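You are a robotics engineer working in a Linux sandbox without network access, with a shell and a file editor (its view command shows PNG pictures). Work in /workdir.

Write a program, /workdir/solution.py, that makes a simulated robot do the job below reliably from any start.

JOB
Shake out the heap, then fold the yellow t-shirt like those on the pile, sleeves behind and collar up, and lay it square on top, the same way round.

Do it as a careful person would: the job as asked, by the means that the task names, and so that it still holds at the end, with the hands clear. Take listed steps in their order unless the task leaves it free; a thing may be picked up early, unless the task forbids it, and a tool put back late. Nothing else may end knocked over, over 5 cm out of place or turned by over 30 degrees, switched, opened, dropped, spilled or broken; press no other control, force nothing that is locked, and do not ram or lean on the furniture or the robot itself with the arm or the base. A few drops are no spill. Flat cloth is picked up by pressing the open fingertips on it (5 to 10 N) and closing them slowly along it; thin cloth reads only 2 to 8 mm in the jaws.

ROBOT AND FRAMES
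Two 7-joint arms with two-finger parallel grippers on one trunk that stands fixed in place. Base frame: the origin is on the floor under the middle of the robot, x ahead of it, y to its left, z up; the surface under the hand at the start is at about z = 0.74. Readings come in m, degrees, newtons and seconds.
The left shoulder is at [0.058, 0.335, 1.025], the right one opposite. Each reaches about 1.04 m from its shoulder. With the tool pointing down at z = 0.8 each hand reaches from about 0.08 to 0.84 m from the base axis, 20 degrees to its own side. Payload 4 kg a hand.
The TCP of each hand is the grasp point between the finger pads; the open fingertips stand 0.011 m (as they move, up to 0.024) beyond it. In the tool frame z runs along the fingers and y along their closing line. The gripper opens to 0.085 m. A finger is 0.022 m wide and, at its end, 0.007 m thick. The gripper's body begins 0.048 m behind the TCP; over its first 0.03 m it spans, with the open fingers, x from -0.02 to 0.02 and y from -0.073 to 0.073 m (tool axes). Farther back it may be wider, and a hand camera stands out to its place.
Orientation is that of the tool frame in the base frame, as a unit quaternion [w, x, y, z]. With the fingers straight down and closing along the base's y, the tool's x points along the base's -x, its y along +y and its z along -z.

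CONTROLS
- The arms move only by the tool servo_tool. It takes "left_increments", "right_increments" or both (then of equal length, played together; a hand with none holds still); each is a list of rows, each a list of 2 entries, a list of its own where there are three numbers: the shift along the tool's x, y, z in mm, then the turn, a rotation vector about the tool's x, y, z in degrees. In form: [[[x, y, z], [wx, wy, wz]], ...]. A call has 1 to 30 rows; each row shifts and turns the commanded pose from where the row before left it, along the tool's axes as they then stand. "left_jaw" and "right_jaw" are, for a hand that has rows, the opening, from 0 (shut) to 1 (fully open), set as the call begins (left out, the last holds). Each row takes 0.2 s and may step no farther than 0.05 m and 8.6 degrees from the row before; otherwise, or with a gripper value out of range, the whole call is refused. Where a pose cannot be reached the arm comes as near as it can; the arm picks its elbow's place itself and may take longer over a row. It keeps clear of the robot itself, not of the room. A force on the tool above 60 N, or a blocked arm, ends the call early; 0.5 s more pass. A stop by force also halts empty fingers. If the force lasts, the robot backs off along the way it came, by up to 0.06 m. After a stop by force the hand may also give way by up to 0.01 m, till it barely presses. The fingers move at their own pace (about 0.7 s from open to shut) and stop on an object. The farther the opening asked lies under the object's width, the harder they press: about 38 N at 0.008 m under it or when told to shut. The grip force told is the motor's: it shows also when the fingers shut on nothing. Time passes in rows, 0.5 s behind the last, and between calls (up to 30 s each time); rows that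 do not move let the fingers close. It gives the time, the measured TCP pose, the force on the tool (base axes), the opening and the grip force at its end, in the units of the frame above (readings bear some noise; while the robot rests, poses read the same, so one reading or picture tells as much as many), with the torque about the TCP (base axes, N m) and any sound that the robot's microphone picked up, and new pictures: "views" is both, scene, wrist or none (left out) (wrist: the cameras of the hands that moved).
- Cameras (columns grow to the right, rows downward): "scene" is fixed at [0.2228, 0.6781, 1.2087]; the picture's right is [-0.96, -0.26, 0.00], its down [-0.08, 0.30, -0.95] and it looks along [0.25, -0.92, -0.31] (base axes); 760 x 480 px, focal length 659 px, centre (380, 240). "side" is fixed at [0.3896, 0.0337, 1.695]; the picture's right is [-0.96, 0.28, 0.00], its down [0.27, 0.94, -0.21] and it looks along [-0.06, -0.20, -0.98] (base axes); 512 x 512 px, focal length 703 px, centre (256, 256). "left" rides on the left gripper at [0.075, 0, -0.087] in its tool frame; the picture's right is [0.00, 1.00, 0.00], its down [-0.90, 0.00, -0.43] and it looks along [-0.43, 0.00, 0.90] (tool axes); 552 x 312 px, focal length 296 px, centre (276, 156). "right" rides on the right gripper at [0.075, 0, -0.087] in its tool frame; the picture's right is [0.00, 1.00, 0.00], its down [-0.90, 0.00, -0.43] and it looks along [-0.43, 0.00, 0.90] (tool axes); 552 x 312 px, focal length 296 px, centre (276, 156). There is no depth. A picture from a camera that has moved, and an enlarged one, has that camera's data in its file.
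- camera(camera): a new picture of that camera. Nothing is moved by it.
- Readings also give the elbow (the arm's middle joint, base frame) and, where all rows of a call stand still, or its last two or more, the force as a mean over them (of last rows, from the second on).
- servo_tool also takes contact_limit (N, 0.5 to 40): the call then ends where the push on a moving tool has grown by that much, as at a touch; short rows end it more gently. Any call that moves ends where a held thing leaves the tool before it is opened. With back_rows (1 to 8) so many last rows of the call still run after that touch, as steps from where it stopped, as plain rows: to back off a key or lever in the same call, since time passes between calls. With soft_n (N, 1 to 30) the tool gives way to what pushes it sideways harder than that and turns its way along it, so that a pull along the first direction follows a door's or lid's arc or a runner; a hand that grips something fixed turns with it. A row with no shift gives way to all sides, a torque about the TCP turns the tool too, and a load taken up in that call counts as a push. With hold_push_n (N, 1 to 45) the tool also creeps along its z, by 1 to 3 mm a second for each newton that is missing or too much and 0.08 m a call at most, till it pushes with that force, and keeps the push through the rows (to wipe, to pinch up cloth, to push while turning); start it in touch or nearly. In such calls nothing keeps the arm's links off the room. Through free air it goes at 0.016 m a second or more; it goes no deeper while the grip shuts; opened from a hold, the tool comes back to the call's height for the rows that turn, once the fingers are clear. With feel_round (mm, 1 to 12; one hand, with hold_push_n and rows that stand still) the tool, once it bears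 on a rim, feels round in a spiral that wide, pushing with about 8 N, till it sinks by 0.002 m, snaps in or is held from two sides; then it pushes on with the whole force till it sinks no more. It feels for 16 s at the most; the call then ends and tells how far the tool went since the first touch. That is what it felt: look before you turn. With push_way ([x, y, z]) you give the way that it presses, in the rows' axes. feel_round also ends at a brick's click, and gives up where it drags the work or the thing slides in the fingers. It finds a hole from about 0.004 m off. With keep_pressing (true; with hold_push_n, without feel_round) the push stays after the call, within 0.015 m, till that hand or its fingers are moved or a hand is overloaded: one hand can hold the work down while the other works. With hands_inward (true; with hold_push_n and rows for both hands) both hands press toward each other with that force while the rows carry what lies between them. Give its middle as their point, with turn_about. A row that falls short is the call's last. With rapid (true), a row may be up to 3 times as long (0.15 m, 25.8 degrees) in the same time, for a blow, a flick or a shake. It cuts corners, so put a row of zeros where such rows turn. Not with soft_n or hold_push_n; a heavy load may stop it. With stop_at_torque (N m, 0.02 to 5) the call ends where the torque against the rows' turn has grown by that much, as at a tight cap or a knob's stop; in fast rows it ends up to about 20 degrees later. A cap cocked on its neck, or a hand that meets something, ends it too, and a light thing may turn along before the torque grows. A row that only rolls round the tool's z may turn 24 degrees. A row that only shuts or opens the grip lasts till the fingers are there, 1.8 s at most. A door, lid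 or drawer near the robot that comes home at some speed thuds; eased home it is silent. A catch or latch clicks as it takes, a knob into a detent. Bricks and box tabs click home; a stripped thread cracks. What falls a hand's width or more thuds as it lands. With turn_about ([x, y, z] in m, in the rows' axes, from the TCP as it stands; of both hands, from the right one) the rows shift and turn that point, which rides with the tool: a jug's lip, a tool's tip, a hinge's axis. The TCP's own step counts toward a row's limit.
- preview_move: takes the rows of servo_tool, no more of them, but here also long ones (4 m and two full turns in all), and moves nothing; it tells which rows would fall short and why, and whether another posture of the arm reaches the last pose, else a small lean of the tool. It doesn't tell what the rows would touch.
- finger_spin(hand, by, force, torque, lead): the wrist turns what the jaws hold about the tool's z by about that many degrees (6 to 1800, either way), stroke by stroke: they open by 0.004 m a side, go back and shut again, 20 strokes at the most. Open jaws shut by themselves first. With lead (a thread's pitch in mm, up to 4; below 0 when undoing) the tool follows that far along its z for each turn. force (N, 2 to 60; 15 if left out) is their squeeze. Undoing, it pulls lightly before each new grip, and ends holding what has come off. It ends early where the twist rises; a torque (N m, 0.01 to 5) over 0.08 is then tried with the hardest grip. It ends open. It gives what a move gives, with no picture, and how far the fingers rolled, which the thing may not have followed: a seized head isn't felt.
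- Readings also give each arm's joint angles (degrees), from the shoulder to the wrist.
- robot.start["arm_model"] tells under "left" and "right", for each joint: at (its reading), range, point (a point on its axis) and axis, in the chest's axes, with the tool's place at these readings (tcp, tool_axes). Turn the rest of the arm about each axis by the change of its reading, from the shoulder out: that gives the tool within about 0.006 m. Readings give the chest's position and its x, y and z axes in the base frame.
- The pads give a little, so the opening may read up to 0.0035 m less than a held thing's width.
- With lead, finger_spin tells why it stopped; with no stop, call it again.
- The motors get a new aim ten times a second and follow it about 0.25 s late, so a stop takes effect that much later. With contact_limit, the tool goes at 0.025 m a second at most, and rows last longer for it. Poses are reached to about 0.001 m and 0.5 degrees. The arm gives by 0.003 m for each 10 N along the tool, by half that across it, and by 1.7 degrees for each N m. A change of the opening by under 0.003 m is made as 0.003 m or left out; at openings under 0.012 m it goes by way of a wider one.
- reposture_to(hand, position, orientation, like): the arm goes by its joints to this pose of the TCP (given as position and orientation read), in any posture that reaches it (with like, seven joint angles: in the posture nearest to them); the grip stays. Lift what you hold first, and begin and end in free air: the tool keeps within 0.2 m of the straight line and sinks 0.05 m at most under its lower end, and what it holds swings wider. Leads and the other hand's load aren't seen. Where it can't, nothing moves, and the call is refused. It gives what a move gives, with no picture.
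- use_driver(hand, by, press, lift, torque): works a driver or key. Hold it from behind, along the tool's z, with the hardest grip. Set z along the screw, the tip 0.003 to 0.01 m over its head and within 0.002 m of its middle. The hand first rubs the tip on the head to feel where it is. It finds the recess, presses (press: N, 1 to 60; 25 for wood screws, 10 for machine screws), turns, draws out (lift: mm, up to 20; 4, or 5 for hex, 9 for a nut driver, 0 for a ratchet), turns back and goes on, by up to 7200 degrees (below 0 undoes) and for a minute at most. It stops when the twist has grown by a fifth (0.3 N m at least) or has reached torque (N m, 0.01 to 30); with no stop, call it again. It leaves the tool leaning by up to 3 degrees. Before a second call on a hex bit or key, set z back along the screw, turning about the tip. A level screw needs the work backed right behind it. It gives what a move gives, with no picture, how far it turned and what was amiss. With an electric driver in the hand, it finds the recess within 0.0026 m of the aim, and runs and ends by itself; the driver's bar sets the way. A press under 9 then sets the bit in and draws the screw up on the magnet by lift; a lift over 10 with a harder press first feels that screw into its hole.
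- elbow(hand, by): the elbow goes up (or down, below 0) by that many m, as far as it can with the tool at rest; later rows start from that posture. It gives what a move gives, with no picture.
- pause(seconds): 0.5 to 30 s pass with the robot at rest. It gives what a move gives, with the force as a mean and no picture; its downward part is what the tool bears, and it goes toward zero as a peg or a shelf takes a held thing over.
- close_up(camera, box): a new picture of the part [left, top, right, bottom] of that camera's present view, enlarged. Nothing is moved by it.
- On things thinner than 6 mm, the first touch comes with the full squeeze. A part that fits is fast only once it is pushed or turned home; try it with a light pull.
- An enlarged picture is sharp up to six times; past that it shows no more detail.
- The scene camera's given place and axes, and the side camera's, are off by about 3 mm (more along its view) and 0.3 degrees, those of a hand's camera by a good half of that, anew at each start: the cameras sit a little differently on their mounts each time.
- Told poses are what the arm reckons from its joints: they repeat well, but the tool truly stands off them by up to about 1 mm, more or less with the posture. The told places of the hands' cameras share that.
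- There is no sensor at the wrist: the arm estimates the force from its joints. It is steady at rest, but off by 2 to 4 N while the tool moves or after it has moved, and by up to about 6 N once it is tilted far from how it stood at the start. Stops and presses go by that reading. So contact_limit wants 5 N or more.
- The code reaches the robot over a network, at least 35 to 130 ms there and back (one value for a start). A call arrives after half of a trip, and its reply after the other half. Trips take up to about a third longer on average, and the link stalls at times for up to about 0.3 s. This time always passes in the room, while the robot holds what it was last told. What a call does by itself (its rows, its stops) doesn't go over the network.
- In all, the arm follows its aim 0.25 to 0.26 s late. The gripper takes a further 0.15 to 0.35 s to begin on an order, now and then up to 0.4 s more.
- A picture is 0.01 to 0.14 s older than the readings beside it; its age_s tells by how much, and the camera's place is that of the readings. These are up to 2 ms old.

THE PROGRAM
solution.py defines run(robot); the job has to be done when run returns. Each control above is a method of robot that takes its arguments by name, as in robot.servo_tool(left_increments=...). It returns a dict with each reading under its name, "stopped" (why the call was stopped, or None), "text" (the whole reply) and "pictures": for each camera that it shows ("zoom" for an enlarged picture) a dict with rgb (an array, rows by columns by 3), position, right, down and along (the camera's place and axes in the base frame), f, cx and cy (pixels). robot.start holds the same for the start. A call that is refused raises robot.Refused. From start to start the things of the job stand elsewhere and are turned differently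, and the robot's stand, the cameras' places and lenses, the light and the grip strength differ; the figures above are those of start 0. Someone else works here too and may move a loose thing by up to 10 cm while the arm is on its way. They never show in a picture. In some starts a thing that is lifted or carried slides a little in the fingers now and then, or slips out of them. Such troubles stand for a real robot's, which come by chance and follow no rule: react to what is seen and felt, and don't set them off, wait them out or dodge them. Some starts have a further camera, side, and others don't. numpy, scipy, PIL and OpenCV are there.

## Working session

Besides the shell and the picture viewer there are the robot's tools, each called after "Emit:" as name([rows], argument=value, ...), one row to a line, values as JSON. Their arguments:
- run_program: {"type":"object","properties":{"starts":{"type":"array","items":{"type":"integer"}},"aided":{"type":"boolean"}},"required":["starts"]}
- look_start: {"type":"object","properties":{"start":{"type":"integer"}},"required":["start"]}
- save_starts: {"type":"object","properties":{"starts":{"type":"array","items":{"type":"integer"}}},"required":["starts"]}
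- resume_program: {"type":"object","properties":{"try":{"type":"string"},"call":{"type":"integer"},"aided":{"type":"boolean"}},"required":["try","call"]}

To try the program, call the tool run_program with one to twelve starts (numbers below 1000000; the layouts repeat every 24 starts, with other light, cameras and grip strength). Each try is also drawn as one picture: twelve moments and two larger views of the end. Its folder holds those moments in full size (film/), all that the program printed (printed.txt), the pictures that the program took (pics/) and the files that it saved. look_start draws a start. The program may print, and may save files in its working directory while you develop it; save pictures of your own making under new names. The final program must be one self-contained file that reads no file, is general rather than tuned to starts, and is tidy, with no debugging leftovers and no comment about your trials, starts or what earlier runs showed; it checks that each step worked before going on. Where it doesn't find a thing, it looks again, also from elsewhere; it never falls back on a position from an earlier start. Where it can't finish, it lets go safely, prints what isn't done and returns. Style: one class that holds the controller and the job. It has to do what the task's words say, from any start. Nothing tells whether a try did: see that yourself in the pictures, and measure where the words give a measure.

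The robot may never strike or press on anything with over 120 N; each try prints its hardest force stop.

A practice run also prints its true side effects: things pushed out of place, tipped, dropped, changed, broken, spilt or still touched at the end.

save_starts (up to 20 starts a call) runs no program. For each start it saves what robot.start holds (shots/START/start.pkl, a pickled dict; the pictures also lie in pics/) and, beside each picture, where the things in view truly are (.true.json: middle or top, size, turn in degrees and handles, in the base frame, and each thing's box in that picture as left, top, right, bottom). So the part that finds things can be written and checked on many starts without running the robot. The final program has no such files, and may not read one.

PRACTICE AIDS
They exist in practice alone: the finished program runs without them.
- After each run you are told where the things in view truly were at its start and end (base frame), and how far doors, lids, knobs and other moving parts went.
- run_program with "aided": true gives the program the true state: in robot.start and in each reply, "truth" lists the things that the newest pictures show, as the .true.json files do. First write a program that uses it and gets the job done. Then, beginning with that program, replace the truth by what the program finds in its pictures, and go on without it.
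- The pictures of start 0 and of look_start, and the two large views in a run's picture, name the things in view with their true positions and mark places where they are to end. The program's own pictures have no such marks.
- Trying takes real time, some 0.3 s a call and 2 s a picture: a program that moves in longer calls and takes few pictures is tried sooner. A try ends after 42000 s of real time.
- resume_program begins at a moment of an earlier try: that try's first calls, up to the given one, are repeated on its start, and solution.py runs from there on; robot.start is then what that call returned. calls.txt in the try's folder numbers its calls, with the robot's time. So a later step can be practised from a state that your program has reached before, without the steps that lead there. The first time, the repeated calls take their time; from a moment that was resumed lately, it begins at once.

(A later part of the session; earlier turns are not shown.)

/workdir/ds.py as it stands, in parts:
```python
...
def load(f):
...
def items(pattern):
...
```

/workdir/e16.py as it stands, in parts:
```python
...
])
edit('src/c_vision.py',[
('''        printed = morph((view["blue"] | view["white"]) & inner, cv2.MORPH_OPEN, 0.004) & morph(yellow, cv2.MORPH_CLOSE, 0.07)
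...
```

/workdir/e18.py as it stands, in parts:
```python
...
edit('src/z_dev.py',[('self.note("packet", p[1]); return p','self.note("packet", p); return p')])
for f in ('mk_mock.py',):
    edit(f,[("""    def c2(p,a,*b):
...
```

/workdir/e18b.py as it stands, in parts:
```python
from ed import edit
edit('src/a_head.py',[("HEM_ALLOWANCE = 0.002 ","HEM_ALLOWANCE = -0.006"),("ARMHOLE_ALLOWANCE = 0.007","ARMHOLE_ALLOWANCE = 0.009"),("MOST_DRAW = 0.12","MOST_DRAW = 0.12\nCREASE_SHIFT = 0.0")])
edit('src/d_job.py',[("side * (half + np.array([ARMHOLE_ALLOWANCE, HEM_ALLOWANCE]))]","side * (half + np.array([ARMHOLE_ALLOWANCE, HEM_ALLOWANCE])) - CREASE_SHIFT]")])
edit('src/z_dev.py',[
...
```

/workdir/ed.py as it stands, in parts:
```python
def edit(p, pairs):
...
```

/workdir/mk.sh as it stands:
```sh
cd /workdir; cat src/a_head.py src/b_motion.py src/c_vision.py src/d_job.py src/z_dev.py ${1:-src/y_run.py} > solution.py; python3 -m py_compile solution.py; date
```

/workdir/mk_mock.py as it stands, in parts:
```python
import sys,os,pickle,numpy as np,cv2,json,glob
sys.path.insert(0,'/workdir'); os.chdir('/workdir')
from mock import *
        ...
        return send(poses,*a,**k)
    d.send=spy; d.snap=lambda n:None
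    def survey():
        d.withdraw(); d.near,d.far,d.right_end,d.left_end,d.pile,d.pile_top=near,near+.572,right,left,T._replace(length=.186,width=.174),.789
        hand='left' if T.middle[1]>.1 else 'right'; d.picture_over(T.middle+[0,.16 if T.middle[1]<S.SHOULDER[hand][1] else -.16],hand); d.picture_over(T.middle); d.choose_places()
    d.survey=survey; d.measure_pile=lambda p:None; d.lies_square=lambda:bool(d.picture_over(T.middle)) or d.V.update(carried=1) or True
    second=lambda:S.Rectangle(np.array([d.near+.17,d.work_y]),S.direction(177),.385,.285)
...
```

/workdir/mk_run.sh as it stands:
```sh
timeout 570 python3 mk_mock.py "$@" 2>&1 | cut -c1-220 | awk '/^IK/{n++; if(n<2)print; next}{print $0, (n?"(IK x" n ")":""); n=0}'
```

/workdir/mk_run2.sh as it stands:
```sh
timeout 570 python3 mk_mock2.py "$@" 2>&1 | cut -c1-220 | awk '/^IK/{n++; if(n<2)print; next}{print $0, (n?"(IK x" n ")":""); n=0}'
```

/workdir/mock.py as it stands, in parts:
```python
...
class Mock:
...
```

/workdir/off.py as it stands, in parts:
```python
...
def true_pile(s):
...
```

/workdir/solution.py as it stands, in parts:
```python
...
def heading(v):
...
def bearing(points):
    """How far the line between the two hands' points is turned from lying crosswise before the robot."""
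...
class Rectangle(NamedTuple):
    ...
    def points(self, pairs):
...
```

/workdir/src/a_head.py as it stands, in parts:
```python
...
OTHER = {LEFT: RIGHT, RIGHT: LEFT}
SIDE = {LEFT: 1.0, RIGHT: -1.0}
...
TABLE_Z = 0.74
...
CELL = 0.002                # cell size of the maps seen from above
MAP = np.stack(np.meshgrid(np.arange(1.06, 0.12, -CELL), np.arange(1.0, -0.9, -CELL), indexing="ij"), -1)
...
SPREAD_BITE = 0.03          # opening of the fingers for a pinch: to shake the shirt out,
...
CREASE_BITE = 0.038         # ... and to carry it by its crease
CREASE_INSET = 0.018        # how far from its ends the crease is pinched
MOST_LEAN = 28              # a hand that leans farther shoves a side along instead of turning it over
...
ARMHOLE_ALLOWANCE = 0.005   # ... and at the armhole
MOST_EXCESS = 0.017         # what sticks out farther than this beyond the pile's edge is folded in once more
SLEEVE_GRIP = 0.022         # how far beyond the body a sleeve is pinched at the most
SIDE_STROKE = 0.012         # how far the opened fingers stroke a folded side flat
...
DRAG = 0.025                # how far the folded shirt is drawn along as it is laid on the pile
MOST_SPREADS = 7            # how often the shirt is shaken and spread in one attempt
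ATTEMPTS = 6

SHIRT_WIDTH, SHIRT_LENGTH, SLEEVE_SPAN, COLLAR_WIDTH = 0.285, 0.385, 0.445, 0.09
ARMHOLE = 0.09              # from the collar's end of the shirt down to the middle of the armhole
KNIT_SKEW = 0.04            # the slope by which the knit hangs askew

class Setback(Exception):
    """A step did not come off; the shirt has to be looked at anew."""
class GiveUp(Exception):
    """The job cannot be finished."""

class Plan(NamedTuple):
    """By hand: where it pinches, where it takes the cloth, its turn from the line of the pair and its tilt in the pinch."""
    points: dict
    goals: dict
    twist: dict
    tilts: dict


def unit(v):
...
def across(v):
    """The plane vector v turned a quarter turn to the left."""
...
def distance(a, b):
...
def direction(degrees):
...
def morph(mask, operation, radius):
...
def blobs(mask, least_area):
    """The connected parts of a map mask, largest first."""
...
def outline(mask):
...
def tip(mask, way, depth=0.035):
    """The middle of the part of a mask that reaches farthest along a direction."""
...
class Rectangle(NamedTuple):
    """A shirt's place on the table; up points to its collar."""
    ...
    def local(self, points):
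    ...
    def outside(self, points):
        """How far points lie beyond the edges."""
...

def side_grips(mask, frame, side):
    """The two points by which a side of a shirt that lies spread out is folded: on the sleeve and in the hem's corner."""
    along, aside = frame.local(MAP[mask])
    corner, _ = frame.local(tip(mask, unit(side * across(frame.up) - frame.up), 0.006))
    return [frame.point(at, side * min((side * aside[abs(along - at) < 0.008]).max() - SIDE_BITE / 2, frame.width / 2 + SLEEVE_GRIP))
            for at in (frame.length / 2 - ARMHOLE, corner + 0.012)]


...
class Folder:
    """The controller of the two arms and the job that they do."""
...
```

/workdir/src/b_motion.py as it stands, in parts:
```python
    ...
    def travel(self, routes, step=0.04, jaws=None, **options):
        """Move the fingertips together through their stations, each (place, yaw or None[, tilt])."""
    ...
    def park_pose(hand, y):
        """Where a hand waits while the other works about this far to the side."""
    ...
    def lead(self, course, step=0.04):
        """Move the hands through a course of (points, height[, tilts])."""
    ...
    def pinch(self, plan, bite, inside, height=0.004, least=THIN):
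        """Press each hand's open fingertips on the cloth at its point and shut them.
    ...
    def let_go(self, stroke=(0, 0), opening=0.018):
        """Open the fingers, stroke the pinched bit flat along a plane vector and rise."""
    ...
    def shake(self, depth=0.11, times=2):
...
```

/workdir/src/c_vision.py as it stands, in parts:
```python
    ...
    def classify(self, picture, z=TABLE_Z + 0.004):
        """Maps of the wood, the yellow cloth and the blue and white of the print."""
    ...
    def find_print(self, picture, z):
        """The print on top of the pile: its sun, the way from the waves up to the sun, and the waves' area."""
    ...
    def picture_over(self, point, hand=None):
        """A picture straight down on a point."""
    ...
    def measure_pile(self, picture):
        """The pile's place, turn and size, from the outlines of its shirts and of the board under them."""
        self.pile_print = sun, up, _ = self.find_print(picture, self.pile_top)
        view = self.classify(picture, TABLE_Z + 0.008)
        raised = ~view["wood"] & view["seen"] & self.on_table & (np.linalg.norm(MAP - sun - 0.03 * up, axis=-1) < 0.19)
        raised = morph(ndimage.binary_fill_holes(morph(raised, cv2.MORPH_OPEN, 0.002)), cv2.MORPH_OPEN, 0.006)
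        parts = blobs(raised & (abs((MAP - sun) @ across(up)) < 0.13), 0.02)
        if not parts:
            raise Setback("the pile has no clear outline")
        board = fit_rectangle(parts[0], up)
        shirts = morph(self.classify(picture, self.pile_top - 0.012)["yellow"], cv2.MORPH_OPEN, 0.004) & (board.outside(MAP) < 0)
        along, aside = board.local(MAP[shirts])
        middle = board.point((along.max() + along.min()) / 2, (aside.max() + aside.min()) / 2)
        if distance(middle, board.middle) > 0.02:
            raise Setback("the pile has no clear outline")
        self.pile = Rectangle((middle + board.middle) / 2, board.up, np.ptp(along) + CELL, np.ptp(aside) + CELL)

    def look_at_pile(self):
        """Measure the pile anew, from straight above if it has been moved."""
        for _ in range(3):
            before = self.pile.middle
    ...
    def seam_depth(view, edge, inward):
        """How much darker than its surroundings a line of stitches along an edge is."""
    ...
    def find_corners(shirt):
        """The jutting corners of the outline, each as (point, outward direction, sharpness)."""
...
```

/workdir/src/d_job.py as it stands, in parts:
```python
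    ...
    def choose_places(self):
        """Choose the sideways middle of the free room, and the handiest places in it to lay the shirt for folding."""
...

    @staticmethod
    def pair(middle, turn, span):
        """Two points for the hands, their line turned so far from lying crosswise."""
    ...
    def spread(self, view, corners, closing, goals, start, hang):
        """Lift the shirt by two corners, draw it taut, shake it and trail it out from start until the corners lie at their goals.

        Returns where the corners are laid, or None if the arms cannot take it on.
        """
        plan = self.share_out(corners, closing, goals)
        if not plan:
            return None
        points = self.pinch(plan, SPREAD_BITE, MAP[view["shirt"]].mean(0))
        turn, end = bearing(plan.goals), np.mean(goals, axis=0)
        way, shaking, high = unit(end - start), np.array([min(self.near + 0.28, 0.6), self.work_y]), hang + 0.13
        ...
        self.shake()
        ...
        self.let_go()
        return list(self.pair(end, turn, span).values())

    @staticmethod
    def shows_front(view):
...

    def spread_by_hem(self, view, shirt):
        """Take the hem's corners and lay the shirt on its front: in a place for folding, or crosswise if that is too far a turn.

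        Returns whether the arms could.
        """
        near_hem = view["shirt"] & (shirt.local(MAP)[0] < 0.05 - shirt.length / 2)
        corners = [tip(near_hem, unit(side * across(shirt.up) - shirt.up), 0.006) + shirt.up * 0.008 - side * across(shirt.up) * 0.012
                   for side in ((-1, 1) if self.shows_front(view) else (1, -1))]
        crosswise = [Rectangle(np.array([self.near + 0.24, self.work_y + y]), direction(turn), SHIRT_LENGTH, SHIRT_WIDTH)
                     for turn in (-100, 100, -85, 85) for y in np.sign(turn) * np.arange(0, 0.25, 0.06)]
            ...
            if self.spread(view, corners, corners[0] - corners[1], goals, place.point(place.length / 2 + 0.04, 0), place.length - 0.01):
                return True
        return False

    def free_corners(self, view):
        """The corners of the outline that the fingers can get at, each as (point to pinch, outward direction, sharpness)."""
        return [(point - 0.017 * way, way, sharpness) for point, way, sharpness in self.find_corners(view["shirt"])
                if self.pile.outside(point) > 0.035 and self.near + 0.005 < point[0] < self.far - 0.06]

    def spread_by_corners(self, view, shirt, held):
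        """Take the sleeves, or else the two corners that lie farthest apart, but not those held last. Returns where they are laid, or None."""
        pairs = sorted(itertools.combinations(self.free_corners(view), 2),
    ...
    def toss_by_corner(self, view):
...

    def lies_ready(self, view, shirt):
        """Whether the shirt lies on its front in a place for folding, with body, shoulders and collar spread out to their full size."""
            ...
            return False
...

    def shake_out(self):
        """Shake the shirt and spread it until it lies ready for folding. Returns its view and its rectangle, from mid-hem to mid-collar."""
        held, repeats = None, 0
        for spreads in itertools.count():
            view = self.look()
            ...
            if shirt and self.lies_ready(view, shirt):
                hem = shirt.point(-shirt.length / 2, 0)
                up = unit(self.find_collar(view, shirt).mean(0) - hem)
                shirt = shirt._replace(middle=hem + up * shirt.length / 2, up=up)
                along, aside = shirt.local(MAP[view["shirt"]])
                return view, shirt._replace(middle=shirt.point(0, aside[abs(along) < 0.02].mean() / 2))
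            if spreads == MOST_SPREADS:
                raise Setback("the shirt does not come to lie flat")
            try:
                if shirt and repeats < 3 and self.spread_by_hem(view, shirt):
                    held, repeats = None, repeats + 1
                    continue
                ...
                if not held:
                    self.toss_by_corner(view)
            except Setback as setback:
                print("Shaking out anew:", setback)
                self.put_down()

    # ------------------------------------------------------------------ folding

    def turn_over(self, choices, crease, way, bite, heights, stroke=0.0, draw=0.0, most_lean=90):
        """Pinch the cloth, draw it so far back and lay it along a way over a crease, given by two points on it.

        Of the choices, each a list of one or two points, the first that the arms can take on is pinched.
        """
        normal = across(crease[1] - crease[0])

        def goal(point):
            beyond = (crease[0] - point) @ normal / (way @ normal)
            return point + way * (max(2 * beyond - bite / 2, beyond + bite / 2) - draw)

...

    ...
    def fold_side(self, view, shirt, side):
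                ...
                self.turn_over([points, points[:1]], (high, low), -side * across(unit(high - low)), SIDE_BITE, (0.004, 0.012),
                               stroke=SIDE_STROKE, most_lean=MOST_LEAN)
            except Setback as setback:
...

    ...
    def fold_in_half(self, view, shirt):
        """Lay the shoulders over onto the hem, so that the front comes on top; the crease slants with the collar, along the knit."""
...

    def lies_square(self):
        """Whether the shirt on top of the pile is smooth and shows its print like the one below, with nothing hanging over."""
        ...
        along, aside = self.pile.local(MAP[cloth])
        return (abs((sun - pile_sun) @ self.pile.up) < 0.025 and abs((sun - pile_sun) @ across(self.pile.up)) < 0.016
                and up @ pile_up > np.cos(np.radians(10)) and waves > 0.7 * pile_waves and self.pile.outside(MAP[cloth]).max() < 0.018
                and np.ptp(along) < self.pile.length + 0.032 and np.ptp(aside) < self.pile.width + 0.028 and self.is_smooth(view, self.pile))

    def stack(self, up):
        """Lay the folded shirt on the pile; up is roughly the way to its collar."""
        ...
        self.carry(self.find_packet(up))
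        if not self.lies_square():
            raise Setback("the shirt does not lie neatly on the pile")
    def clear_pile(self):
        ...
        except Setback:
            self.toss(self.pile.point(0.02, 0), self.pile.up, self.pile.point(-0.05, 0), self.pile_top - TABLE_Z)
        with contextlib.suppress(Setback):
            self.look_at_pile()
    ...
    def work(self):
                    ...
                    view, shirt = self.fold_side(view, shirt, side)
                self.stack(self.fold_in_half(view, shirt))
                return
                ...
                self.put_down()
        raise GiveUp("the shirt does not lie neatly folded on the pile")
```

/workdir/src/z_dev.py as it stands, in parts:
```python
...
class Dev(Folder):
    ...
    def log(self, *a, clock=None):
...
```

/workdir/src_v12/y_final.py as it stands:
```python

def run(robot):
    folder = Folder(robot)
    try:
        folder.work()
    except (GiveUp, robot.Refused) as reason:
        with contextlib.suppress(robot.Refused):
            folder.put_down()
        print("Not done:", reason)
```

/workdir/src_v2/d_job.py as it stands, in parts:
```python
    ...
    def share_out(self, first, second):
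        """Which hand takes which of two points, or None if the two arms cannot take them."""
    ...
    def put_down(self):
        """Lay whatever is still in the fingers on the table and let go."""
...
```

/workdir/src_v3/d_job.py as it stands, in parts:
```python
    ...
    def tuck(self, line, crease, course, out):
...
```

```bash
cd /workdir; cp -r src src_v13; cat > /tmp/e1.py <<'E'
import sys; sys.path.insert(0,'/workdir')
from ed import edit
edit('src/a_head.py',[
("MOST_EXCESS = 0.017 ","LONE_TUCK = 0.008           # how much farther in it is creased by one hand alone, as it then bulges between the grips\nMOST_EXCESS = 0.017 "),
("""MOST_SPREADS = 7            # how often the shirt is shaken and spread in one attempt
ATTEMPTS = 6
""","""MOST_SPREADS = 8            # how often the shirt is shaken and spread in one attempt
ATTEMPTS = 6                # how often the job is begun anew at the most,
PATIENCE = 1000             # ... and up to what time on the robot's clock
SLACK = 0.003               # how much more overhang passes with each attempt after the second
"""),
("KNIT_SKEW = 0.04 ","KNIT_SKEW = 0.05 "),
])
edit('src/c_vision.py',[
('''    @staticmethod
    def find_collar(view, shirt):''','''    def find_stitched_edge(self, view):
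        """The points to pinch at the ends of a long, straight, stitched stretch of the outline: the hem of a shirt in disorder."""
        rim = outline(view["shirt"])
        corners = [(np.argmin(np.linalg.norm(rim - point - CORNER_INSET * way, axis=1)), point) for point, way, _ in self.free_corners(view)]
        best, best_seam = None, 0.038
        for (first, left), (last, right) in itertools.permutations(corners, 2):
            edge = np.roll(rim, -first, axis=0)[:(last - first) % len(rim) + 1]
            inward = across(unit(edge[-1] - edge[0]))
            if 0.15 < distance(edge[0], edge[-1]) < 0.32 and abs((edge - edge[0]) @ inward).max() < 0.025:
                seam = self.seam_depth(view, edge[len(edge) // 8:-len(edge) // 8], inward)
                if seam > best_seam:
                    best, best_seam = [left, right], seam
        return best

    @staticmethod
    def find_collar(view, shirt):'''),
('''    @staticmethod
    def follow(''','''    def free_corners(self, view):
        """The corners of the outline that the fingers can get at, each as (point to pinch, outward direction, sharpness)."""
        return [(point - CORNER_INSET * way, way, sharpness) for point, way, sharpness in self.find_corners(view["shirt"])
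                if self.pile.outside(point) > 0.035 and self.near + 0.005 < point[0] < self.far - 0.06]

    @staticmethod
    def follow('''),
('''        self.pile_print = sun, up, _ = self.find_print(picture, self.pile_top)
''','''        sun, up, waves = self.find_print(picture, self.pile_top)
'''),
('''        if distance(middle, board.middle) > 0.02:
            raise Setback("the pile has no clear outline")
        self.pile = Rectangle((middle + board.middle) / 2, board.up, np.ptp(along) + CELL, np.ptp(aside) + CELL)
''','''        pile = Rectangle((middle + board.middle) / 2, board.up, np.ptp(along) + CELL, np.ptp(aside) + CELL)
        if distance(middle, board.middle) > 0.02 or self.pile and max(pile.length - self.pile.length, pile.width - self.pile.width) > 0.015:
            raise Setback("the pile has no clear outline")
        self.pile, self.pile_print = pile, (sun, up, waves)
'''),
])
edit('src/a_head.py',[("CREASE_INSET = 0.018 ","CORNER_INSET = 0.017        # how far inside a corner of the cloth it is pinched\nCREASE_INSET = 0.018 ")])
edit('src/d_job.py',[
(('    def spread_by_hem(self, view, shirt):','        crosswise = ['),'''    def spread_by_hem(self, view, corners):
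        """Take the hem's left and right corners and lay the shirt on its front: in a place for folding, or crosswise if that is too far a turn.

        Returns whether the arms could.
        """
        corners = corners[::-1] if self.shows_front(view) else corners
'''),
(('    def free_corners(self, view):','    def lies_ready('),'''    def spread_by_corners(self, view, shirt, trailed):
        """Take the sleeves, or else two corners that lie far apart; of a shirt just trailed out, one of those that hung lowest.

        Returns whether the arms could.
        """
        def merit(pair):
            ends = np.array([point + CORNER_INSET * way for point, way, _ in pair])
            return distance(*ends) + pair[0][2] + pair[1][2] + trailed * (2 * ends[:, 0].max() + self.chance.uniform(0, 0.04))

        pairs = [(first[0], second[0]) for first, second in sorted(itertools.combinations(self.free_corners(view), 2), key=merit, reverse=True)
                 if distance(first[0], second[0]) > 0.12][:6]
        if shirt:
            upper = view["shirt"] & (shirt.local(MAP)[0] > 0)
            pairs.insert(0, [tip(upper, unit(side * across(shirt.up) + 0.3 * shirt.up), 0.03) for side in (1, -1)])
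        goals = list(self.pair(np.array([self.near + 0.065, self.work_y]), 0, SLEEVE_SPAN + 0.02).values())
        start = np.array([min(self.far - 0.08, 0.86), self.work_y])
        for pair in pairs:
            first, second = sorted(pair, key=lambda point: -point[1])
            if any(self.spread(view, corners, across(first - second), goals, start, 0.3) for corners in ((first, second), (second, first))):
                return True
        return False

    def toss(self, point, way, middle, floor=0.0):
        """Pinch the shirt with one hand along a plane vector, lift it, shake it and trail it out across the free room.

        Returns whether an arm could.
        """
        side = -1.0 if point[1] > middle[1] else 1.0
        start, end = (np.array([self.near + 0.22, self.work_y + side * y]) for y in (-0.2, 0.22))
        plan = self.share_out([point], way, [end])
        if not plan:
            return False
        (hand, point), = self.pinch(plan, SPREAD_BITE, middle, floor + 0.004 + 0.25 * floor).items()
        self.travel({OTHER[hand]: [self.park_pose(OTHER[hand], self.work_y - 0.2 * SIDE[hand])]}, 0.1)
        self.lead([({hand: point}, 0.2 + 3 * floor), ({hand: (start + end) / 2}, 0.56)], 0.07)
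        self.shake()
        self.lead([({hand: start}, 0.5), ({hand: end - [0, 0.04 * side]}, 0.08)], 0.06)
        self.lead([({hand: end}, 0.012)])
        self.let_go()
        return True

    def toss_off_table(self, view):
        """Toss the shirt by one of its outermost corners, or else by its middle. Returns whether an arm could."""
        middle = MAP[view["shirt"]].mean(0)
        corners = sorted(self.free_corners(view), key=lambda corner: -distance(corner[0], middle))[:3]
        grips = [corners[i][:2] for i in self.chance.permutation(len(corners))]
        if self.pile.outside(middle) > 0.06:
            grips += [(middle, direction(0)), (middle, direction(90))]
        return any(self.toss(*grip, middle) for grip in grips)

    def toss_off_pile(self):
        """Toss a shirt that lies on the pile: by the edge that it hangs over, or else by its middle."""
        view = self.classify(self.picture_over(self.pile.middle), self.pile_top - 0.02)
        beyond = self.pile.outside(MAP)
        spills = blobs(morph(view["yellow"], cv2.MORPH_OPEN, 0.004) & self.on_table & (beyond > 0.025) & (beyond < 0.1), 0.002)
        inner = np.array([self.pile.length, self.pile.width]) / 2 - 0.02
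        inside = MAP[spills[0]].mean(0) if spills else self.pile.point(-0.05, 0)
        point = self.pile.point(*np.clip(self.pile.local(inside), -inner, inner)) if spills else self.pile.point(0.02, 0)
        if not any(self.toss(point, way, inside, self.pile_top - TABLE_Z) for way in (self.pile.up, across(self.pile.up))):
            raise Setback("the shirt is out of reach")

'''),
('''        Returns where the corners are laid, or None if the arms cannot take it on.
        """
        plan = self.share_out(corners, closing, goals)
        if not plan:
            return None
''','''        Returns whether the arms could.
        """
        plan = self.share_out(corners, closing, goals)
        if not plan:
            return False
'''),
("        return list(self.pair(end, turn, span).values())\n","        return True\n"),
("        held, repeats = None, 0\n","        trailed, by_hem = False, 0\n"),
(('''            try:
                if shirt and repeats < 3''','''            except Setback as setback:
                print("Shaking out anew:"'''),'''            if not shirt:
                hem = trailed and self.find_stitched_edge(view)
            elif by_hem == 0 or by_hem < 3 and shirt.length > SHIRT_LENGTH - 0.03:
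                hem = hem_grips(view["shirt"], shirt)
            else:
                hem = None
            try:
                if hem and self.spread_by_hem(view, hem):
                    trailed, by_hem = False, by_hem + 1
                    continue
                trailed, by_hem = self.spread_by_corners(view, shirt, trailed), 0
                if not trailed and not self.toss_off_table(view):
                    self.toss_off_pile()
'''),
('''                print("Shaking out anew:", setback)
''','''                print("Shaking out anew:", setback)
                trailed, by_hem = False, 0
'''),
('''                hem = shirt.point(-shirt.length / 2, 0)
                up = unit(self.find_collar(view, shirt).mean(0) - hem)
                shirt = shirt._replace(middle=hem + up * shirt.length / 2, up=up)
                along, aside = shirt.local(MAP[view["shirt"]])
                return view, shirt._replace(middle=shirt.point(0, aside[abs(along) < 0.02].mean() / 2))
''','''                return view, self.centred(view, shirt)
'''),
('''    def shake_out(self):
        """Shake the shirt and spread it until it lies ready for folding. Returns its view and its rectangle, from mid-hem to mid-collar."""
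''','''    def centred(self, view, shirt):
        """The rectangle of a shirt that lies spread out, set on its line from mid-hem to mid-collar."""
        hem = shirt.point(-shirt.length / 2, 0)
        up = unit(self.find_collar(view, shirt).mean(0) - hem)
        shirt = shirt._replace(middle=hem + up * shirt.length / 2, up=up)
        along, aside = shirt.local(MAP[view["shirt"]])
        return shirt._replace(middle=shirt.point(0, aside[abs(along) < 0.02].mean() / 2))

    def shake_out(self):
        """Shake the shirt and spread it, by its sleeves and then by its hem, until it lies ready. Returns its view and its rectangle."""
'''),
("heights, stroke=0.0, draw=0.0, most_lean=90):","heights, stroke=0.0, draw=0.0, tuck=0.0, most_lean=90):"),
('''        Of the choices, each a list of one or two points, the first that the arms can take on is pinched.
''','''        Of the choices, each a list of one or two points, the first that the arms can take on is pinched; one hand alone creases it farther in by tuck.
'''),
('''        def goal(point):
            beyond = (crease[0] - point) @ normal / (way @ normal)
''','''        def goal(point):
            beyond = (crease[0] - point) @ normal / (way @ normal) + tuck * (len(points) == 1)
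'''),
("stroke=SIDE_STROKE, most_lean=MOST_LEAN)","stroke=SIDE_STROKE, tuck=LONE_TUCK, most_lean=MOST_LEAN)"),
("    def lies_square(self):","    def lies_square(self, slack):"),
("abs((sun - pile_sun) @ across(self.pile.up)) < 0.016\n","abs((sun - pile_sun) @ across(self.pile.up)) < 0.016 + slack\n"),
("self.pile.outside(MAP[cloth]).max() < 0.018\n","self.pile.outside(MAP[cloth]).max() < 0.018 + slack\n"),
("    def stack(self, up):","    def stack(self, up, slack):"),
("        if not self.lies_square():","        if not self.lies_square(slack):"),
("            self.toss(self.pile.point(0.02, 0), self.pile.up, self.pile.point(-0.05, 0), self.pile_top - TABLE_Z)\n","            self.toss_off_pile()\n"),
(("                self.stack(self.fold_in_half(view, shirt))","        raise GiveUp(\"the shirt does not lie neatly folded"),'''                self.stack(self.fold_in_half(view, shirt), SLACK * np.clip(attempt - 2, 0, 2))
                return
            except (*MISHAPS, self.robot.Refused) as setback:
                print(f"Attempt {attempt} did not come off:", setback)
                self.put_down()
            if self.reading["clock"] > PATIENCE:
                break
'''),
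])
edit('src/a_head.py',[
('''class Plan(NamedTuple):''','''MISHAPS = (Setback, ValueError, IndexError, TypeError)      # the last three arise where a picture holds nothing to measure


class Plan(NamedTuple):'''),
('''def side_grips(mask, frame, side):''','''def hem_grips(mask, frame):
    """The points to pinch in the left and the right corner of a shirt's hem."""
    near_hem = mask & (frame.local(MAP)[0] < 0.05 - frame.length / 2)
    return [tip(near_hem, unit(side * across(frame.up) - frame.up), 0.006) + frame.up * 0.008 - side * across(frame.up) * 0.012 for side in (1, -1)]


def side_grips(mask, frame, side):'''),
])
open('src/y_final.py','w').write('''

def run(robot):
    folder = Folder(robot)
    try:
        folder.work()
    except (GiveUp, *MISHAPS, robot.Refused) as reason:
        with contextlib.suppress(*MISHAPS, robot.Refused):
            folder.put_down()
        print("Not done:", reason)
''')
E
python3 /tmp/e1.py; cat ed.py; sed -n '/def spread_by_hem/,/def spread_by_corners/p;/def shake_out/,/def fold_side/p' src/d_job.py
```

```text
def edit(p, pairs):
    s=open(p).read()
    for a,b in pairs:
        if isinstance(a,tuple):
            i=s.index(a[0]); j=s.index(a[1],i) if a[1] else len(s); s=s[:i]+b+s[j:]
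        else:
            assert s.count(a)==1,(p,a,s.count(a)); s=s.replace(a,b)
    open(p,'w').write(s)
    def spread_by_hem(self, view, corners):
        """Take the hem's left and right corners and lay the shirt on its front: in a place for folding, or crosswise if that is too far a turn.

        Returns whether the arms could.
        """
        corners = corners[::-1] if self.shows_front(view) else corners
        crosswise = [Rectangle(np.array([self.near + 0.24, self.work_y + y]), direction(turn), SHIRT_LENGTH, SHIRT_WIDTH)
                     for turn in (-100, 100, -85, 85) for y in np.sign(turn) * np.arange(0, 0.25, 0.06)]
        for place in [*self.flat_places, *filter(self.has_room, crosswise)]:
            goals = [place.point(-place.length / 2, side * (place.width - 0.035) / 2) for side in (1, -1)]
            if self.spread(view, corners, corners[0] - corners[1], goals, place.point(place.length / 2 + 0.04, 0), place.length - 0.01):
                return True
        return False

    def spread_by_corners(self, view, shirt, trailed):
    def shake_out(self):
        """Shake the shirt and spread it, by its sleeves and then by its hem, until it lies ready. Returns its view and its rectangle."""
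        trailed, by_hem = False, 0
        for spreads in itertools.count():
            view = self.look()
            shirt = self.find_hem(view)
            if shirt and self.lies_ready(view, shirt):
                return view, self.centred(view, shirt)
            if spreads == MOST_SPREADS:
                raise Setback("the shirt does not come to lie flat")
            if not shirt:
                hem = trailed and self.find_stitched_edge(view)
            elif by_hem == 0 or by_hem < 3 and shirt.length > SHIRT_LENGTH - 0.03:
                hem = hem_grips(view["shirt"], shirt)
            else:
                hem = None
            try:
                if hem and self.spread_by_hem(view, hem):
                    trailed, by_hem = False, by_hem + 1
                    continue
                trailed, by_hem = self.spread_by_corners(view, shirt, trailed), 0
                if not trailed and not self.toss_off_table(view):
                    self.toss_off_pile()
            except Setback as setback:
                print("Shaking out anew:", setback)
                trailed, by_hem = False, 0
                self.put_down()

    # ------------------------------------------------------------------ folding

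    def turn_over(self, choices, crease, way, bite, heights, stroke=0.0, draw=0.0, tuck=0.0, most_lean=90):
        """Pinch the cloth, draw it so far back and lay it along a way over a crease, given by two points on it.

        Of the choices, each a list of one or two points, the first that the arms can take on is pinched; one hand alone creases it farther in by tuck.
        """
        normal = across(crease[1] - crease[0])

        def goal(point):
            beyond = (crease[0] - point) @ normal / (way @ normal) + tuck * (len(points) == 1)
            return point + way * (max(2 * beyond - bite / 2, beyond + bite / 2) - draw)

        for points in choices:
            plan = self.share_out(points, way, [goal(point) + stroke * way for point in points])
            if plan and (len(points) == 1 or max(map(np.linalg.norm, plan.tilts.values())) < most_lean):
                break
        else:
            raise Setback("the fold is out of reach")
        held = self.pinch(plan, bite, np.mean(list(plan.goals.values()), axis=0) + 0.1 * way, heights[0])
        starts = {hand: point - draw * way for hand, point in held.items()}
        ends = {hand: goal(point) + 0.002 * unit(point - np.mean(list(held.values()), axis=0)) for hand, point in held.items()}
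        if draw:
            self.lead([(held, 0.045), (starts, 0.045)], 0.025)
        self.swing_over(starts, ends, heights)
        self.let_go(stroke * way, 0.018 if stroke else bite)

    def swing_over(self, starts, ends, heights):
        """Lead the hands through half a circle, from the first of two heights to the second."""
        radius = {hand: distance(starts[hand], ends[hand]) / 2 for hand in starts}
        self.lead([({hand: starts[hand] + (ends[hand] - starts[hand]) * (1 - np.cos(np.pi * share)) / 2 for hand in starts},
                    {hand: np.interp(share, (0, 1), heights) + 0.95 * radius[hand] * np.sin(np.pi * share) for hand in starts})
                   for share in np.linspace(0, 1, 7 + int(max(radius.values()) / 0.025))[1:]])

    def fold_side(self, view, shirt, side):
```

```bash
cd /workdir; cat > /tmp/e2.py <<'E'
import sys; sys.path.insert(0,'/workdir')
from ed import edit
edit('src/d_job.py',[
('''        def goal(point):
            beyond = (crease[0] - point) @ normal / (way @ normal) + tuck * (len(points) == 1)
''','''        def goal(point, hands):
            beyond = (crease[0] - point) @ normal / (way @ normal) + tuck * (hands == 1)
'''),
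("[goal(point) + stroke * way for point in points]","[goal(point, len(points)) + stroke * way for point in points]"),
("{hand: goal(point) + 0.002","{hand: goal(point, len(held)) + 0.002"),
('''        Of the choices, each a list of one or two points, the first that the arms can take on is pinched; one hand alone creases it farther in by tuck.
''','''        Of the choices, each a list of one or two points, the first that the arms can take on is pinched.
        One hand alone creases the cloth farther in by tuck.
'''),
('''                if not trailed and not self.toss_off_table(view):
                    self.toss_off_pile()
''','''                if not trailed:
                    self.toss_off_table(view)
'''),
('''        """Toss the shirt by one of its outermost corners, or else by its middle. Returns whether an arm could."""''','''        """Toss the shirt by one of its outermost corners, or else by its middle or by what lies on the pile."""'''),
('''        return any(self.toss(*grip, middle) for grip in grips)
''','''        if not any(self.toss(*grip, middle) for grip in grips):
            if self.pile.outside(MAP[view["shirt"]]).min() > 0.06:
                raise Setback("the shirt is out of reach")
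            self.toss_off_pile()
'''),
])
edit('src/z_dev.py',[("    def lies_square(self):\n        ok = super().lies_square()","    def lies_square(self, slack):\n        ok = super().lies_square(slack)"),("self.toss_by_corner(view)","self.toss_off_table(view)")])
edit('mk_mock.py',[("d.lies_square=lambda:","d.lies_square=lambda s:")])
E
python3 /tmp/e2.py; sh mk.sh; cat > cs3.py <<'E'
import pickle,numpy as np,re,cv2
import solution as S, mock
out=pickle.load(open('v/cs.pkl','rb')); ims=[]
class Done(Exception): pass
import os; os.makedirs('/tmp/mock',exist_ok=True)
cache={}
for i,(d,k,t,held) in enumerate(out):
    z=np.load(d+'/s%02d.npz'%k); view={'shirt':z['shirt'],'blue':z['blue'],'light':z['light'].astype(float)}
    if d not in cache:
        l=[l for l in open(d+'/log.txt') if re.search(r'NOTE 0\.\d+ 0\.\d+ -',l)][0]; v=[float(x) for x in re.findall(r'-?\d+\.?\d*',l.split('NOTE')[1])]
        f=S.Folder(mock.Mock([])); f.near,f.far,f.right_end,f.left_end=v[:4]; f.pile=S.Rectangle(np.array(v[4:6]),S.direction(v[6]),v[7],v[8]); f.pile_top=v[9]; f.choose_places(); cache[d]=f
    f=cache[d]; got={}
    def pinch(plan,*a): got['p']=plan; raise Done
    f.pinch=pinch; kind='none'
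    try:
        hem=bool(held) and f.find_stitched_edge(view); kind='hem'
        if hem: f.spread_by_hem(view,hem)
        kind='corners'+(' (hem unplanned)' if hem else ''); f.spread_by_corners(view,None,bool(held)); kind='toss'; f.toss_off_table(view)
    except Done: pass
    T=np.array(t['own_corners']+[t['neck']])[:,:2]; p=got['p']
    names=''.join('HhSsN'[int(np.argmin(np.linalg.norm(T-q,axis=1)))] for q in p.points.values()); errs=[round(1e3*np.linalg.norm(T-q,axis=1).min()) for q in p.points.values()]
    print(i,held,kind,names,errs,'bearing %d -> %d'%(S.bearing(p.points),S.bearing(p.goals)), 'GOOD' if sorted(names) in (['H','h'],['S','s']) else '')
E
timeout 560 python3 cs3.py
```

```text
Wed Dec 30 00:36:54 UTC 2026
0 None corners hs [58, 17] bearing -63 -> 0 
1 0.281 corners Hs [10, 19] bearing -41 -> 0 
2 0.308 corners Hs [10, 15] bearing -41 -> 0 
3 0.312 hem hH [29, 9] bearing 51 -> 100 GOOD
4 0.326 hem hH [36, 8] bearing 52 -> 100 GOOD
5 0.324 hem hH [34, 7] bearing 50 -> 100 GOOD
6 0.333 corners Hs [8, 17] bearing -32 -> 0 
7 0.348 corners Hs [10, 17] bearing -30 -> 0 
8 0.354 hem hH [18, 9] bearing 45 -> 100 GOOD
9 0.355 corners Hs [9, 15] bearing -26 -> 0 
10 0.407 corners SN [16, 45] bearing -39 -> 0 
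11 0.372 corners hs [52, 16] bearing 43 -> 0 
12 0.442 hem Hh [11, 29] bearing 60 -> 44 GOOD
13 None corners hs [17, 21] bearing -1 -> 0 
14 0.449 hem Hh [18, 28] bearing 34 -> 44 GOOD
15 None corners HN [23, 59] bearing 11 -> 0 
16 0.291 corners (hem unplanned) HS [23, 17] bearing 29 -> 0 
17 0.39 corners sS [7, 20] bearing -44 -> 0 GOOD
18 None corners sh [68, 10] bearing 87 -> 0 
19 None corners sH [18, 73] bearing -3 -> 0 
20 0.347 corners (hem unplanned) sS [15, 17] bearing 63 -> 0 GOOD
21 None corners sN [43, 17] bearing 69 -> 0 
22 None corners Nh [84, 41] bearing -1 -> 0 
23 0.352 hem hS [21, 22] bearing -45 -> 44 
24 0.364 hem hH [23, 27] bearing -46 -> 44 GOOD
25 0.465 hem hH [26, 28] bearing -30 -> 44 GOOD
26 0.432 corners NS [52, 23] bearing 36 -> 0 
27 0.42 corners sh [16, 16] bearing -18 -> 0 
28 0.465 hem hH [23, 26] bearing -40 -> 44 GOOD
29 0.438 corners sh [22, 15] bearing -8 -> 0 
30 None corners sh [43, 11] bearing -23 -> 0 
31 0.412 hem hH [16, 2] bearing -53 -> -15 GOOD
32 0.465 hem hH [15, 16] bearing -31 -> -15 GOOD
33 0.465 corners NS [74, 17] bearing 34 -> 0 
34 0.465 hem hS [11, 15] bearing -36 -> -15 
35 0.443 hem hS [13, 15] bearing -31 -> -15 
36 None corners HS [76, 34] bearing 76 -> 0 
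37 0.268 corners hN [11, 65] bearing -38 -> 0 
38 0.361 corners HS [95, 12] bearing 21 -> 0 
39 0.371 corners sS [17, 16] bearing -41 -> 0 GOOD
40 None corners Ss [105, 11] bearing -33 -> 0 GOOD
41 0.3 hem NS [42, 18] bearing -6 -> 35 
42 None corners sh [48, 18] bearing -17 -> 0 
43 None corners Nh [72, 15] bearing -66 -> 0 
44 0.406 hem hS [10, 13] bearing -54 -> 44 
45 0.465 corners sS [16, 13] bearing 36 -> 0 GOOD
46 None corners HS [69, 15] bearing 3 -> 0 
47 0.402 corners Hs [37, 16] bearing 81 -> 0 
48 0.362 corners Ss [19, 25] bearing -60 -> 0 GOOD
```

```bash
cd /workdir; cp mk_mock.py mk_mock2.py; (V="{}" sh mk_run2.sh 14 6 5 13 > /tmp/m2.txt &) ; V="{'ATTEMPTS':2,'dump':(0,0)}" sh mk_run.sh 0 15 22; sleep 20; cat /tmp/m2.txt
```

```text
0 ack([MAP, np.full(MAP.shape[:2], z)]) - picture["position"] 
                                                           ~~~~~~~^^^^^^^^^^^^ 
KeyError: 'position' 
 23 None 9 gap 0.043 (0, 'right') wall -0.276 0 0:0  PRINT Attempt 1 did not come off: dumped BY None draw None 0 
15 ack([MAP, np.full(MAP.shape[:2], z)]) - picture["position"] 
                                                           ~~~~~~~^^^^^^^^^^^^ 
KeyError: 'position' 
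 23 None 5 gap 0.043 (0, 'right') wall -0.181 0 0:0  PRINT Attempt 1 did not come off: dumped BY None draw None 0 
22 ack([MAP, np.full(MAP.shape[:2], z)]) - picture["position"] 
                                                           ~~~~~~~^^^^^^^^^^^^ 
KeyError: 'position' 
 23 None 12 gap 0.043 (0, 'right') wall -0.159 0 0:0  PRINT Attempt 1 did not come off: dumped BY None draw None 0 
```

```bash
cd /workdir; python3 - <<'E'
from ed import edit
edit('mk_mock.py',[("    d.send=spy; d.snap=lambda n:None\n","    d.send=spy; d.snap=lambda n:None; d.on_table=np.ones(S.MAP.shape[:2],bool); d.classify=lambda *a:dict(yellow=np.linalg.norm(S.MAP-T.point(*d.V.get('spill',(0,0))),axis=-1)<.07)\n")])
E
cat /tmp/m2.txt; cp mk_mock.py mk_mock2.py; cat > t20.py <<'E'
import glob,re,numpy as np,solution as S,mock
from ortho import load
class Done(Exception): pass
def setup(d):
    l=[l for l in open(d+'/log.txt') if re.search(r'NOTE 0\.\d+ 0\.\d+ -',l)][0]; v=[float(x) for x in re.findall(r'-?\d+\.?\d*',l.split('NOTE')[1])]
    f=S.Folder(mock.Mock([])); f.near,f.far,f.right_end,f.left_end=v[:4]; f.pile=S.Rectangle(np.array(v[4:6]),S.direction(v[6]),v[7],v[8]); f.pile_top=v[9]; f.work_y=v[10]
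    x,y=S.MAP[...,0],S.MAP[...,1]; f.on_table=(x>f.near)&(x<f.far)&(y>f.right_end)&(y<f.left_end)
    def pinch(plan,*a): print(d,{h:np.round(f.pile.local(p),3) for h,p in plan.points.items()},plan.tilts,a[2:]); raise Done
    f.pinch=pinch; return f
for e in sorted(glob.glob('runs/022*/endpic*.npz')):
    f=setup(e.rsplit('/',1)[0]); z=dict(np.load(e)); f.picture_over=lambda p:z
    try: f.toss_off_pile()
    except Done: pass
f=setup('runs/022_start207')
for p in sorted(glob.glob('runs/022_start207/pics/1*_right.png'))[-3:]:
    z=load(p); f.picture_over=lambda p:z; print(p)
    try: f.measure_pile(z); print('measured',f.pile)
    except S.Setback as e: print(e)
    try: f.toss_off_pile()
    except Done: pass
E
python3 t20.py
```

```text
runs/022_start204 {'left': array([ 0.02, -0.  ])} {'left': array([ -0.05235977, -14.99990861])} (0.06275000000000006,)
runs/022_start206 {'left': array([ 0.02, -0.  ])} {'left': array([0., 0.])} (0.05900000000000005,)
runs/022_start208 {'right': array([0.02, 0.  ])} {'right': array([0., 0.])} (0.06275000000000006,)
runs/022_start211 {'left': array([ 0.02, -0.  ])} {'left': array([  3.00966117, -26.83173382])} (0.060250000000000054,)
runs/022_start214 {'right': array([0.02, 0.  ])} {'right': array([0., 0.])} (0.06400000000000006,)
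runs/022_start216 {'left': array([ 0.02, -0.  ])} {'left': array([ -5.1472216 , -10.84002351])} (0.060250000000000054,)
runs/022_start219 {'right': array([0.02, 0.  ])} {'right': array([0., 0.])} (0.061500000000000055,)
runs/022_start220 {'left': array([ 0.02, -0.  ])} {'left': array([  1.75723471, -20.92635004])} (0.061500000000000055,)
runs/022_start223 {'left': array([0.02, 0.  ])} {'left': array([ -2.0127608 , -20.90332017])} (0.061500000000000055,)
runs/022_start207/pics/121_right.png
the pile has no clear outline
runs/022_start207 {'left': array([0.073, 0.005])} {'left': array([  4.32410476, -17.47289667])} (0.060250000000000054,)
runs/022_start207/pics/123_right.png
the pile has no clear outline
runs/022_start207 {'left': array([ 0.073, -0.015])} {'left': array([  5.04478889, -20.38504611])} (0.060250000000000054,)
runs/022_start207/pics/130_right.png
the pile has no clear outline
runs/022_start207 {'left': array([0.073, 0.003])} {'left': array([  4.32410476, -17.47289667])} (0.060250000000000054,)
```

```bash
cd /workdir; (V="{'ATTEMPTS':2,'dump':(0,0),'spill':(0.14,0)}" sh mk_run2.sh 14 7 5 > /tmp/m3.txt &) ; V="{'ATTEMPTS':2,'dump':(0,0),'spill':(0,-0.13)}" sh mk_run.sh 0 15 22; sleep 15; cat /tmp/m3.txt
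```

```text
0 ok 142 -135 9 gap 0.024 (5, 'right') wall -0.017 2 0:0 0:0 0:0/0:0 0:0/0:0 0:0/0:0 0:0/0:0 0:0/0:0  PRINT Attempt 1 did not come off: dumped BY None draw 0.02 0 
15 ok 142 -135 5 gap 0.038 (2, 'right') wall -0.021 6 0:0 0:0 0:0/0:0 0:0/0:0 0:0/0:0 0:0/0:0 0:0/0:0  PRINT Attempt 1 did not come off: dumped BY None draw 0.1 0 
22 ok 142 -135 12 gap 0.025 (1, 'right') wall -0.014 3 0:0 0:0 0:0/0:0 0:0/0:18 0:0/0:0 0:0/0:0 0:0/0:0  PRINT Attempt 1 did not come off: dumped BY None draw 0.12 0 
14 ok 166 160 4 gap 0.005 (2, 'right') wall -0.041 2 0:0 20:21 30:45/0:6 0:0 0:0 0:0 0:0 0:18/0:0 0:0/0:21  PRINT Attempt 1 did not come off: dumped BY None draw 0.12 4 
7 ok 143 -145 4 gap 0.034 (2, 'right') wall -0.029 3 0:0 0:0 0:9/0:0 0:0/0:18 0:3/0:0 0:0/0:0 0:0/0:0  PRINT Attempt 1 did not come off: dumped BY None draw 0.12 0 
5 ok 145 145 12 gap 0.028 (6, 'left') wall -0.036 4 0:0 0:0 0:0/0:0 0:0/0:0 0:0/10:24 0:0/0:0 0:0/0:0  PRINT Attempt 1 did not come off: dumped BY None draw 0.12 0 
```

```bash
cd /workdir; cat > sl.py <<'E'
import sys,glob,re,numpy as np,cv2
import solution as S, off
rows=[]
for g in sys.argv[1:]:
  for d in sorted(glob.glob('runs/'+g)):
    s=int(d.split('start')[1]); T=off.true_pile(s); ends=sorted(glob.glob(d+'/endpic*.npz'),key=lambda f:int(re.findall(r'\d+',f)[-1])); i=0
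    if not ends: continue
    for l in open(d+'/log.txt'):
        if 'NOTE packet R' in l:
            v=[float(x) for x in re.findall(r'-?\d+\.?\d*',l.split('packet')[1])]; P=S.Rectangle(np.array(v[:2]),S.direction(v[2]),v[3],v[4])
        if 'NOTE held' in l: w=eval(l.split('held')[1].split(']')[0]+']'); retry=l.strip()[-6:]
        if 'PINCH' in l: pin=eval(l.split('PINCH')[1])
        if 'TRUTH end' in l and i<len(ends):
            t=eval(l.split('TRUTH end')[1]); z=dict(np.load(ends[i])); i+=1; Q=z['pile']
            if not t: continue
            f=S.Folder.__new__(S.Folder); v=f.classify(z,Q[6]+.018); b=S.blobs(S.morph(v['blue'],cv2.MORPH_OPEN,.006)&(T.outside(S.MAP)<-.01),0)
            if not b: continue
            a,c=T.local(S.outline(b[0])); m=(c.max()+c.min())/2; e=(abs(c-m)<.04)&(a<a.min()+.014); k=np.polyfit(c[e],a[e],1)
            H=np.array(T.local(np.array(t['own_corners'])[:2,:2])); N=T.local(np.array(t['neck'][:2]))
            turn=(S.heading(T.up)-S.heading(P.up)+180)%360-180
            r=[k[0]*1e3,m*1e3,k[1]*1e3,N[1]*1e3,H[1].mean()*1e3,(N[1]-H[1].mean())*1e3,H[0].mean()*1e3,N[0]*1e3,turn,P.width*1e3,(w[0]-w[-1])*1e4]
            rows.append(r); print(d[5:].ljust(12),' '.join('%6.0f'%x for x in r),list(pin),retry)
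N='slant wAs wAl neck hem off hemAl nAl turn wid dw'.split(); R=np.array(rows)
print(' '*12,' '.join(n.rjust(6) for n in N)); print('mean'.ljust(12),' '.join('%6.1f'%x for x in R.mean(0))); print('sd'.ljust(12),' '.join('%6.1f'%x for x in R.std(0)))
C=np.corrcoef(R.T)
for j in (3,4,5): print(('r '+N[j]).ljust(12),' '.join('%6.2f'%x for x in C[j]))
print(np.polyfit(R[:,0],R[:,5],1))
E
python3 sl.py '020_*' '022_*'; ls runs/01[6-9]*/endpic* | wc -l
```

```text
020_start1       32     14    -77      7     -5     13     51     84    -22    167     -7 ['l', 'r'] (0, 0)
020_start10     -30      7    -66     11    -21     32     48     96    -36    168     -3 ['l', 'r'] (0, 0)
020_start11     -13     11    -79      3    -11     14     54     86    -84    166     -8 ['l', 'r'] (0, 0)
020_start13      -4      9    -78      9      1      8     32     84    -34    172     19 ['l', 'r'] (0, 0)
020_start14      -1     13    -89      7     -3     10     51     82    -10    187      0 ['l', 'r'] (0, 1)
020_start17     -40      9    -81     23     -1     24     48     56    -56    169     36 ['l', 'r'] (1, 0)
020_start18     -47      9    -69     11    -14     25     29     97    -52    165      0 ['l', 'r'] (0, 0)
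020_start2       49     10    -76     -2      6     -9     54     93    -40    164     -3 ['l', 'r'] (0, 0)
020_start21     -51      9    -81     10      9      1     56     85    -17    174    -21 ['l', 'r'] (0, 0)
020_start5      -94     11    -83     14    -25     39     56     85     43    160      6 ['l', 'r'] (0, 0)
020_start8        2     13    -89     -1      3     -4     78     80    -43    176     -3 ['l', 'r'] (0, 0)
020_start9     -123     -4    -74     16    -12     28     36     86    -20    168     13 ['l', 'r'] (0, 0)
022_start204    -51    -10    -80     -4    -24     20     51     87    -43    160    -17 ['l', 'r'] (0, 0)
022_start206     -3      7    -79      4    -12     16     72     88    -12    196     -7 ['l', 'r'] (0, 0)
022_start208    -54     -3    -83      3    -20     23     49     83    -39    170    -11 ['l', 'r'] (0, 0)
022_start211     47     10    -69    -12    -13      1     46     91    -51    157    -16 ['l', 'r'] (0, 0)
022_start214    -88      4    -84     10    -14     24     45     83    -54    163    -12 ['l', 'r'] (0, 0)
022_start216     87     -7    -69    -11     -3     -8     62     89    -58    170     -8 ['l', 'r'] (0, 0)
022_start219     46     24    -84     19    -10     29     53     83    -66    158      6 ['l', 'r'] (0, 0)
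022_start220    -59      9    -68      9     -7     16     49     95    -49    165      7 ['l', 'r'] (0, 0)
022_start223     31      2    -75      3      5     -2     46     88    -52    158    -11 ['l', 'r'] (0, 0)
              slant    wAs    wAl   neck    hem    off  hemAl    nAl   turn    wid     dw
mean          -17.4    7.1  -77.7    6.1   -8.1   14.2   50.7   85.7  -37.9  168.2   -1.9
sd             52.6    7.6    6.4    8.7    9.6   13.3   10.9    8.1   25.5    9.2   12.9
r neck        -0.54   0.39  -0.22   1.00  -0.06   0.69  -0.33  -0.42   0.20   0.02   0.66
r hem          0.44   0.27  -0.12  -0.06   1.00  -0.76   0.16  -0.22  -0.19   0.22   0.11
r off         -0.68   0.06  -0.05   0.69  -0.76   1.00  -0.33  -0.12   0.27  -0.15   0.35
[-0.17115438 11.21901155]
55
```

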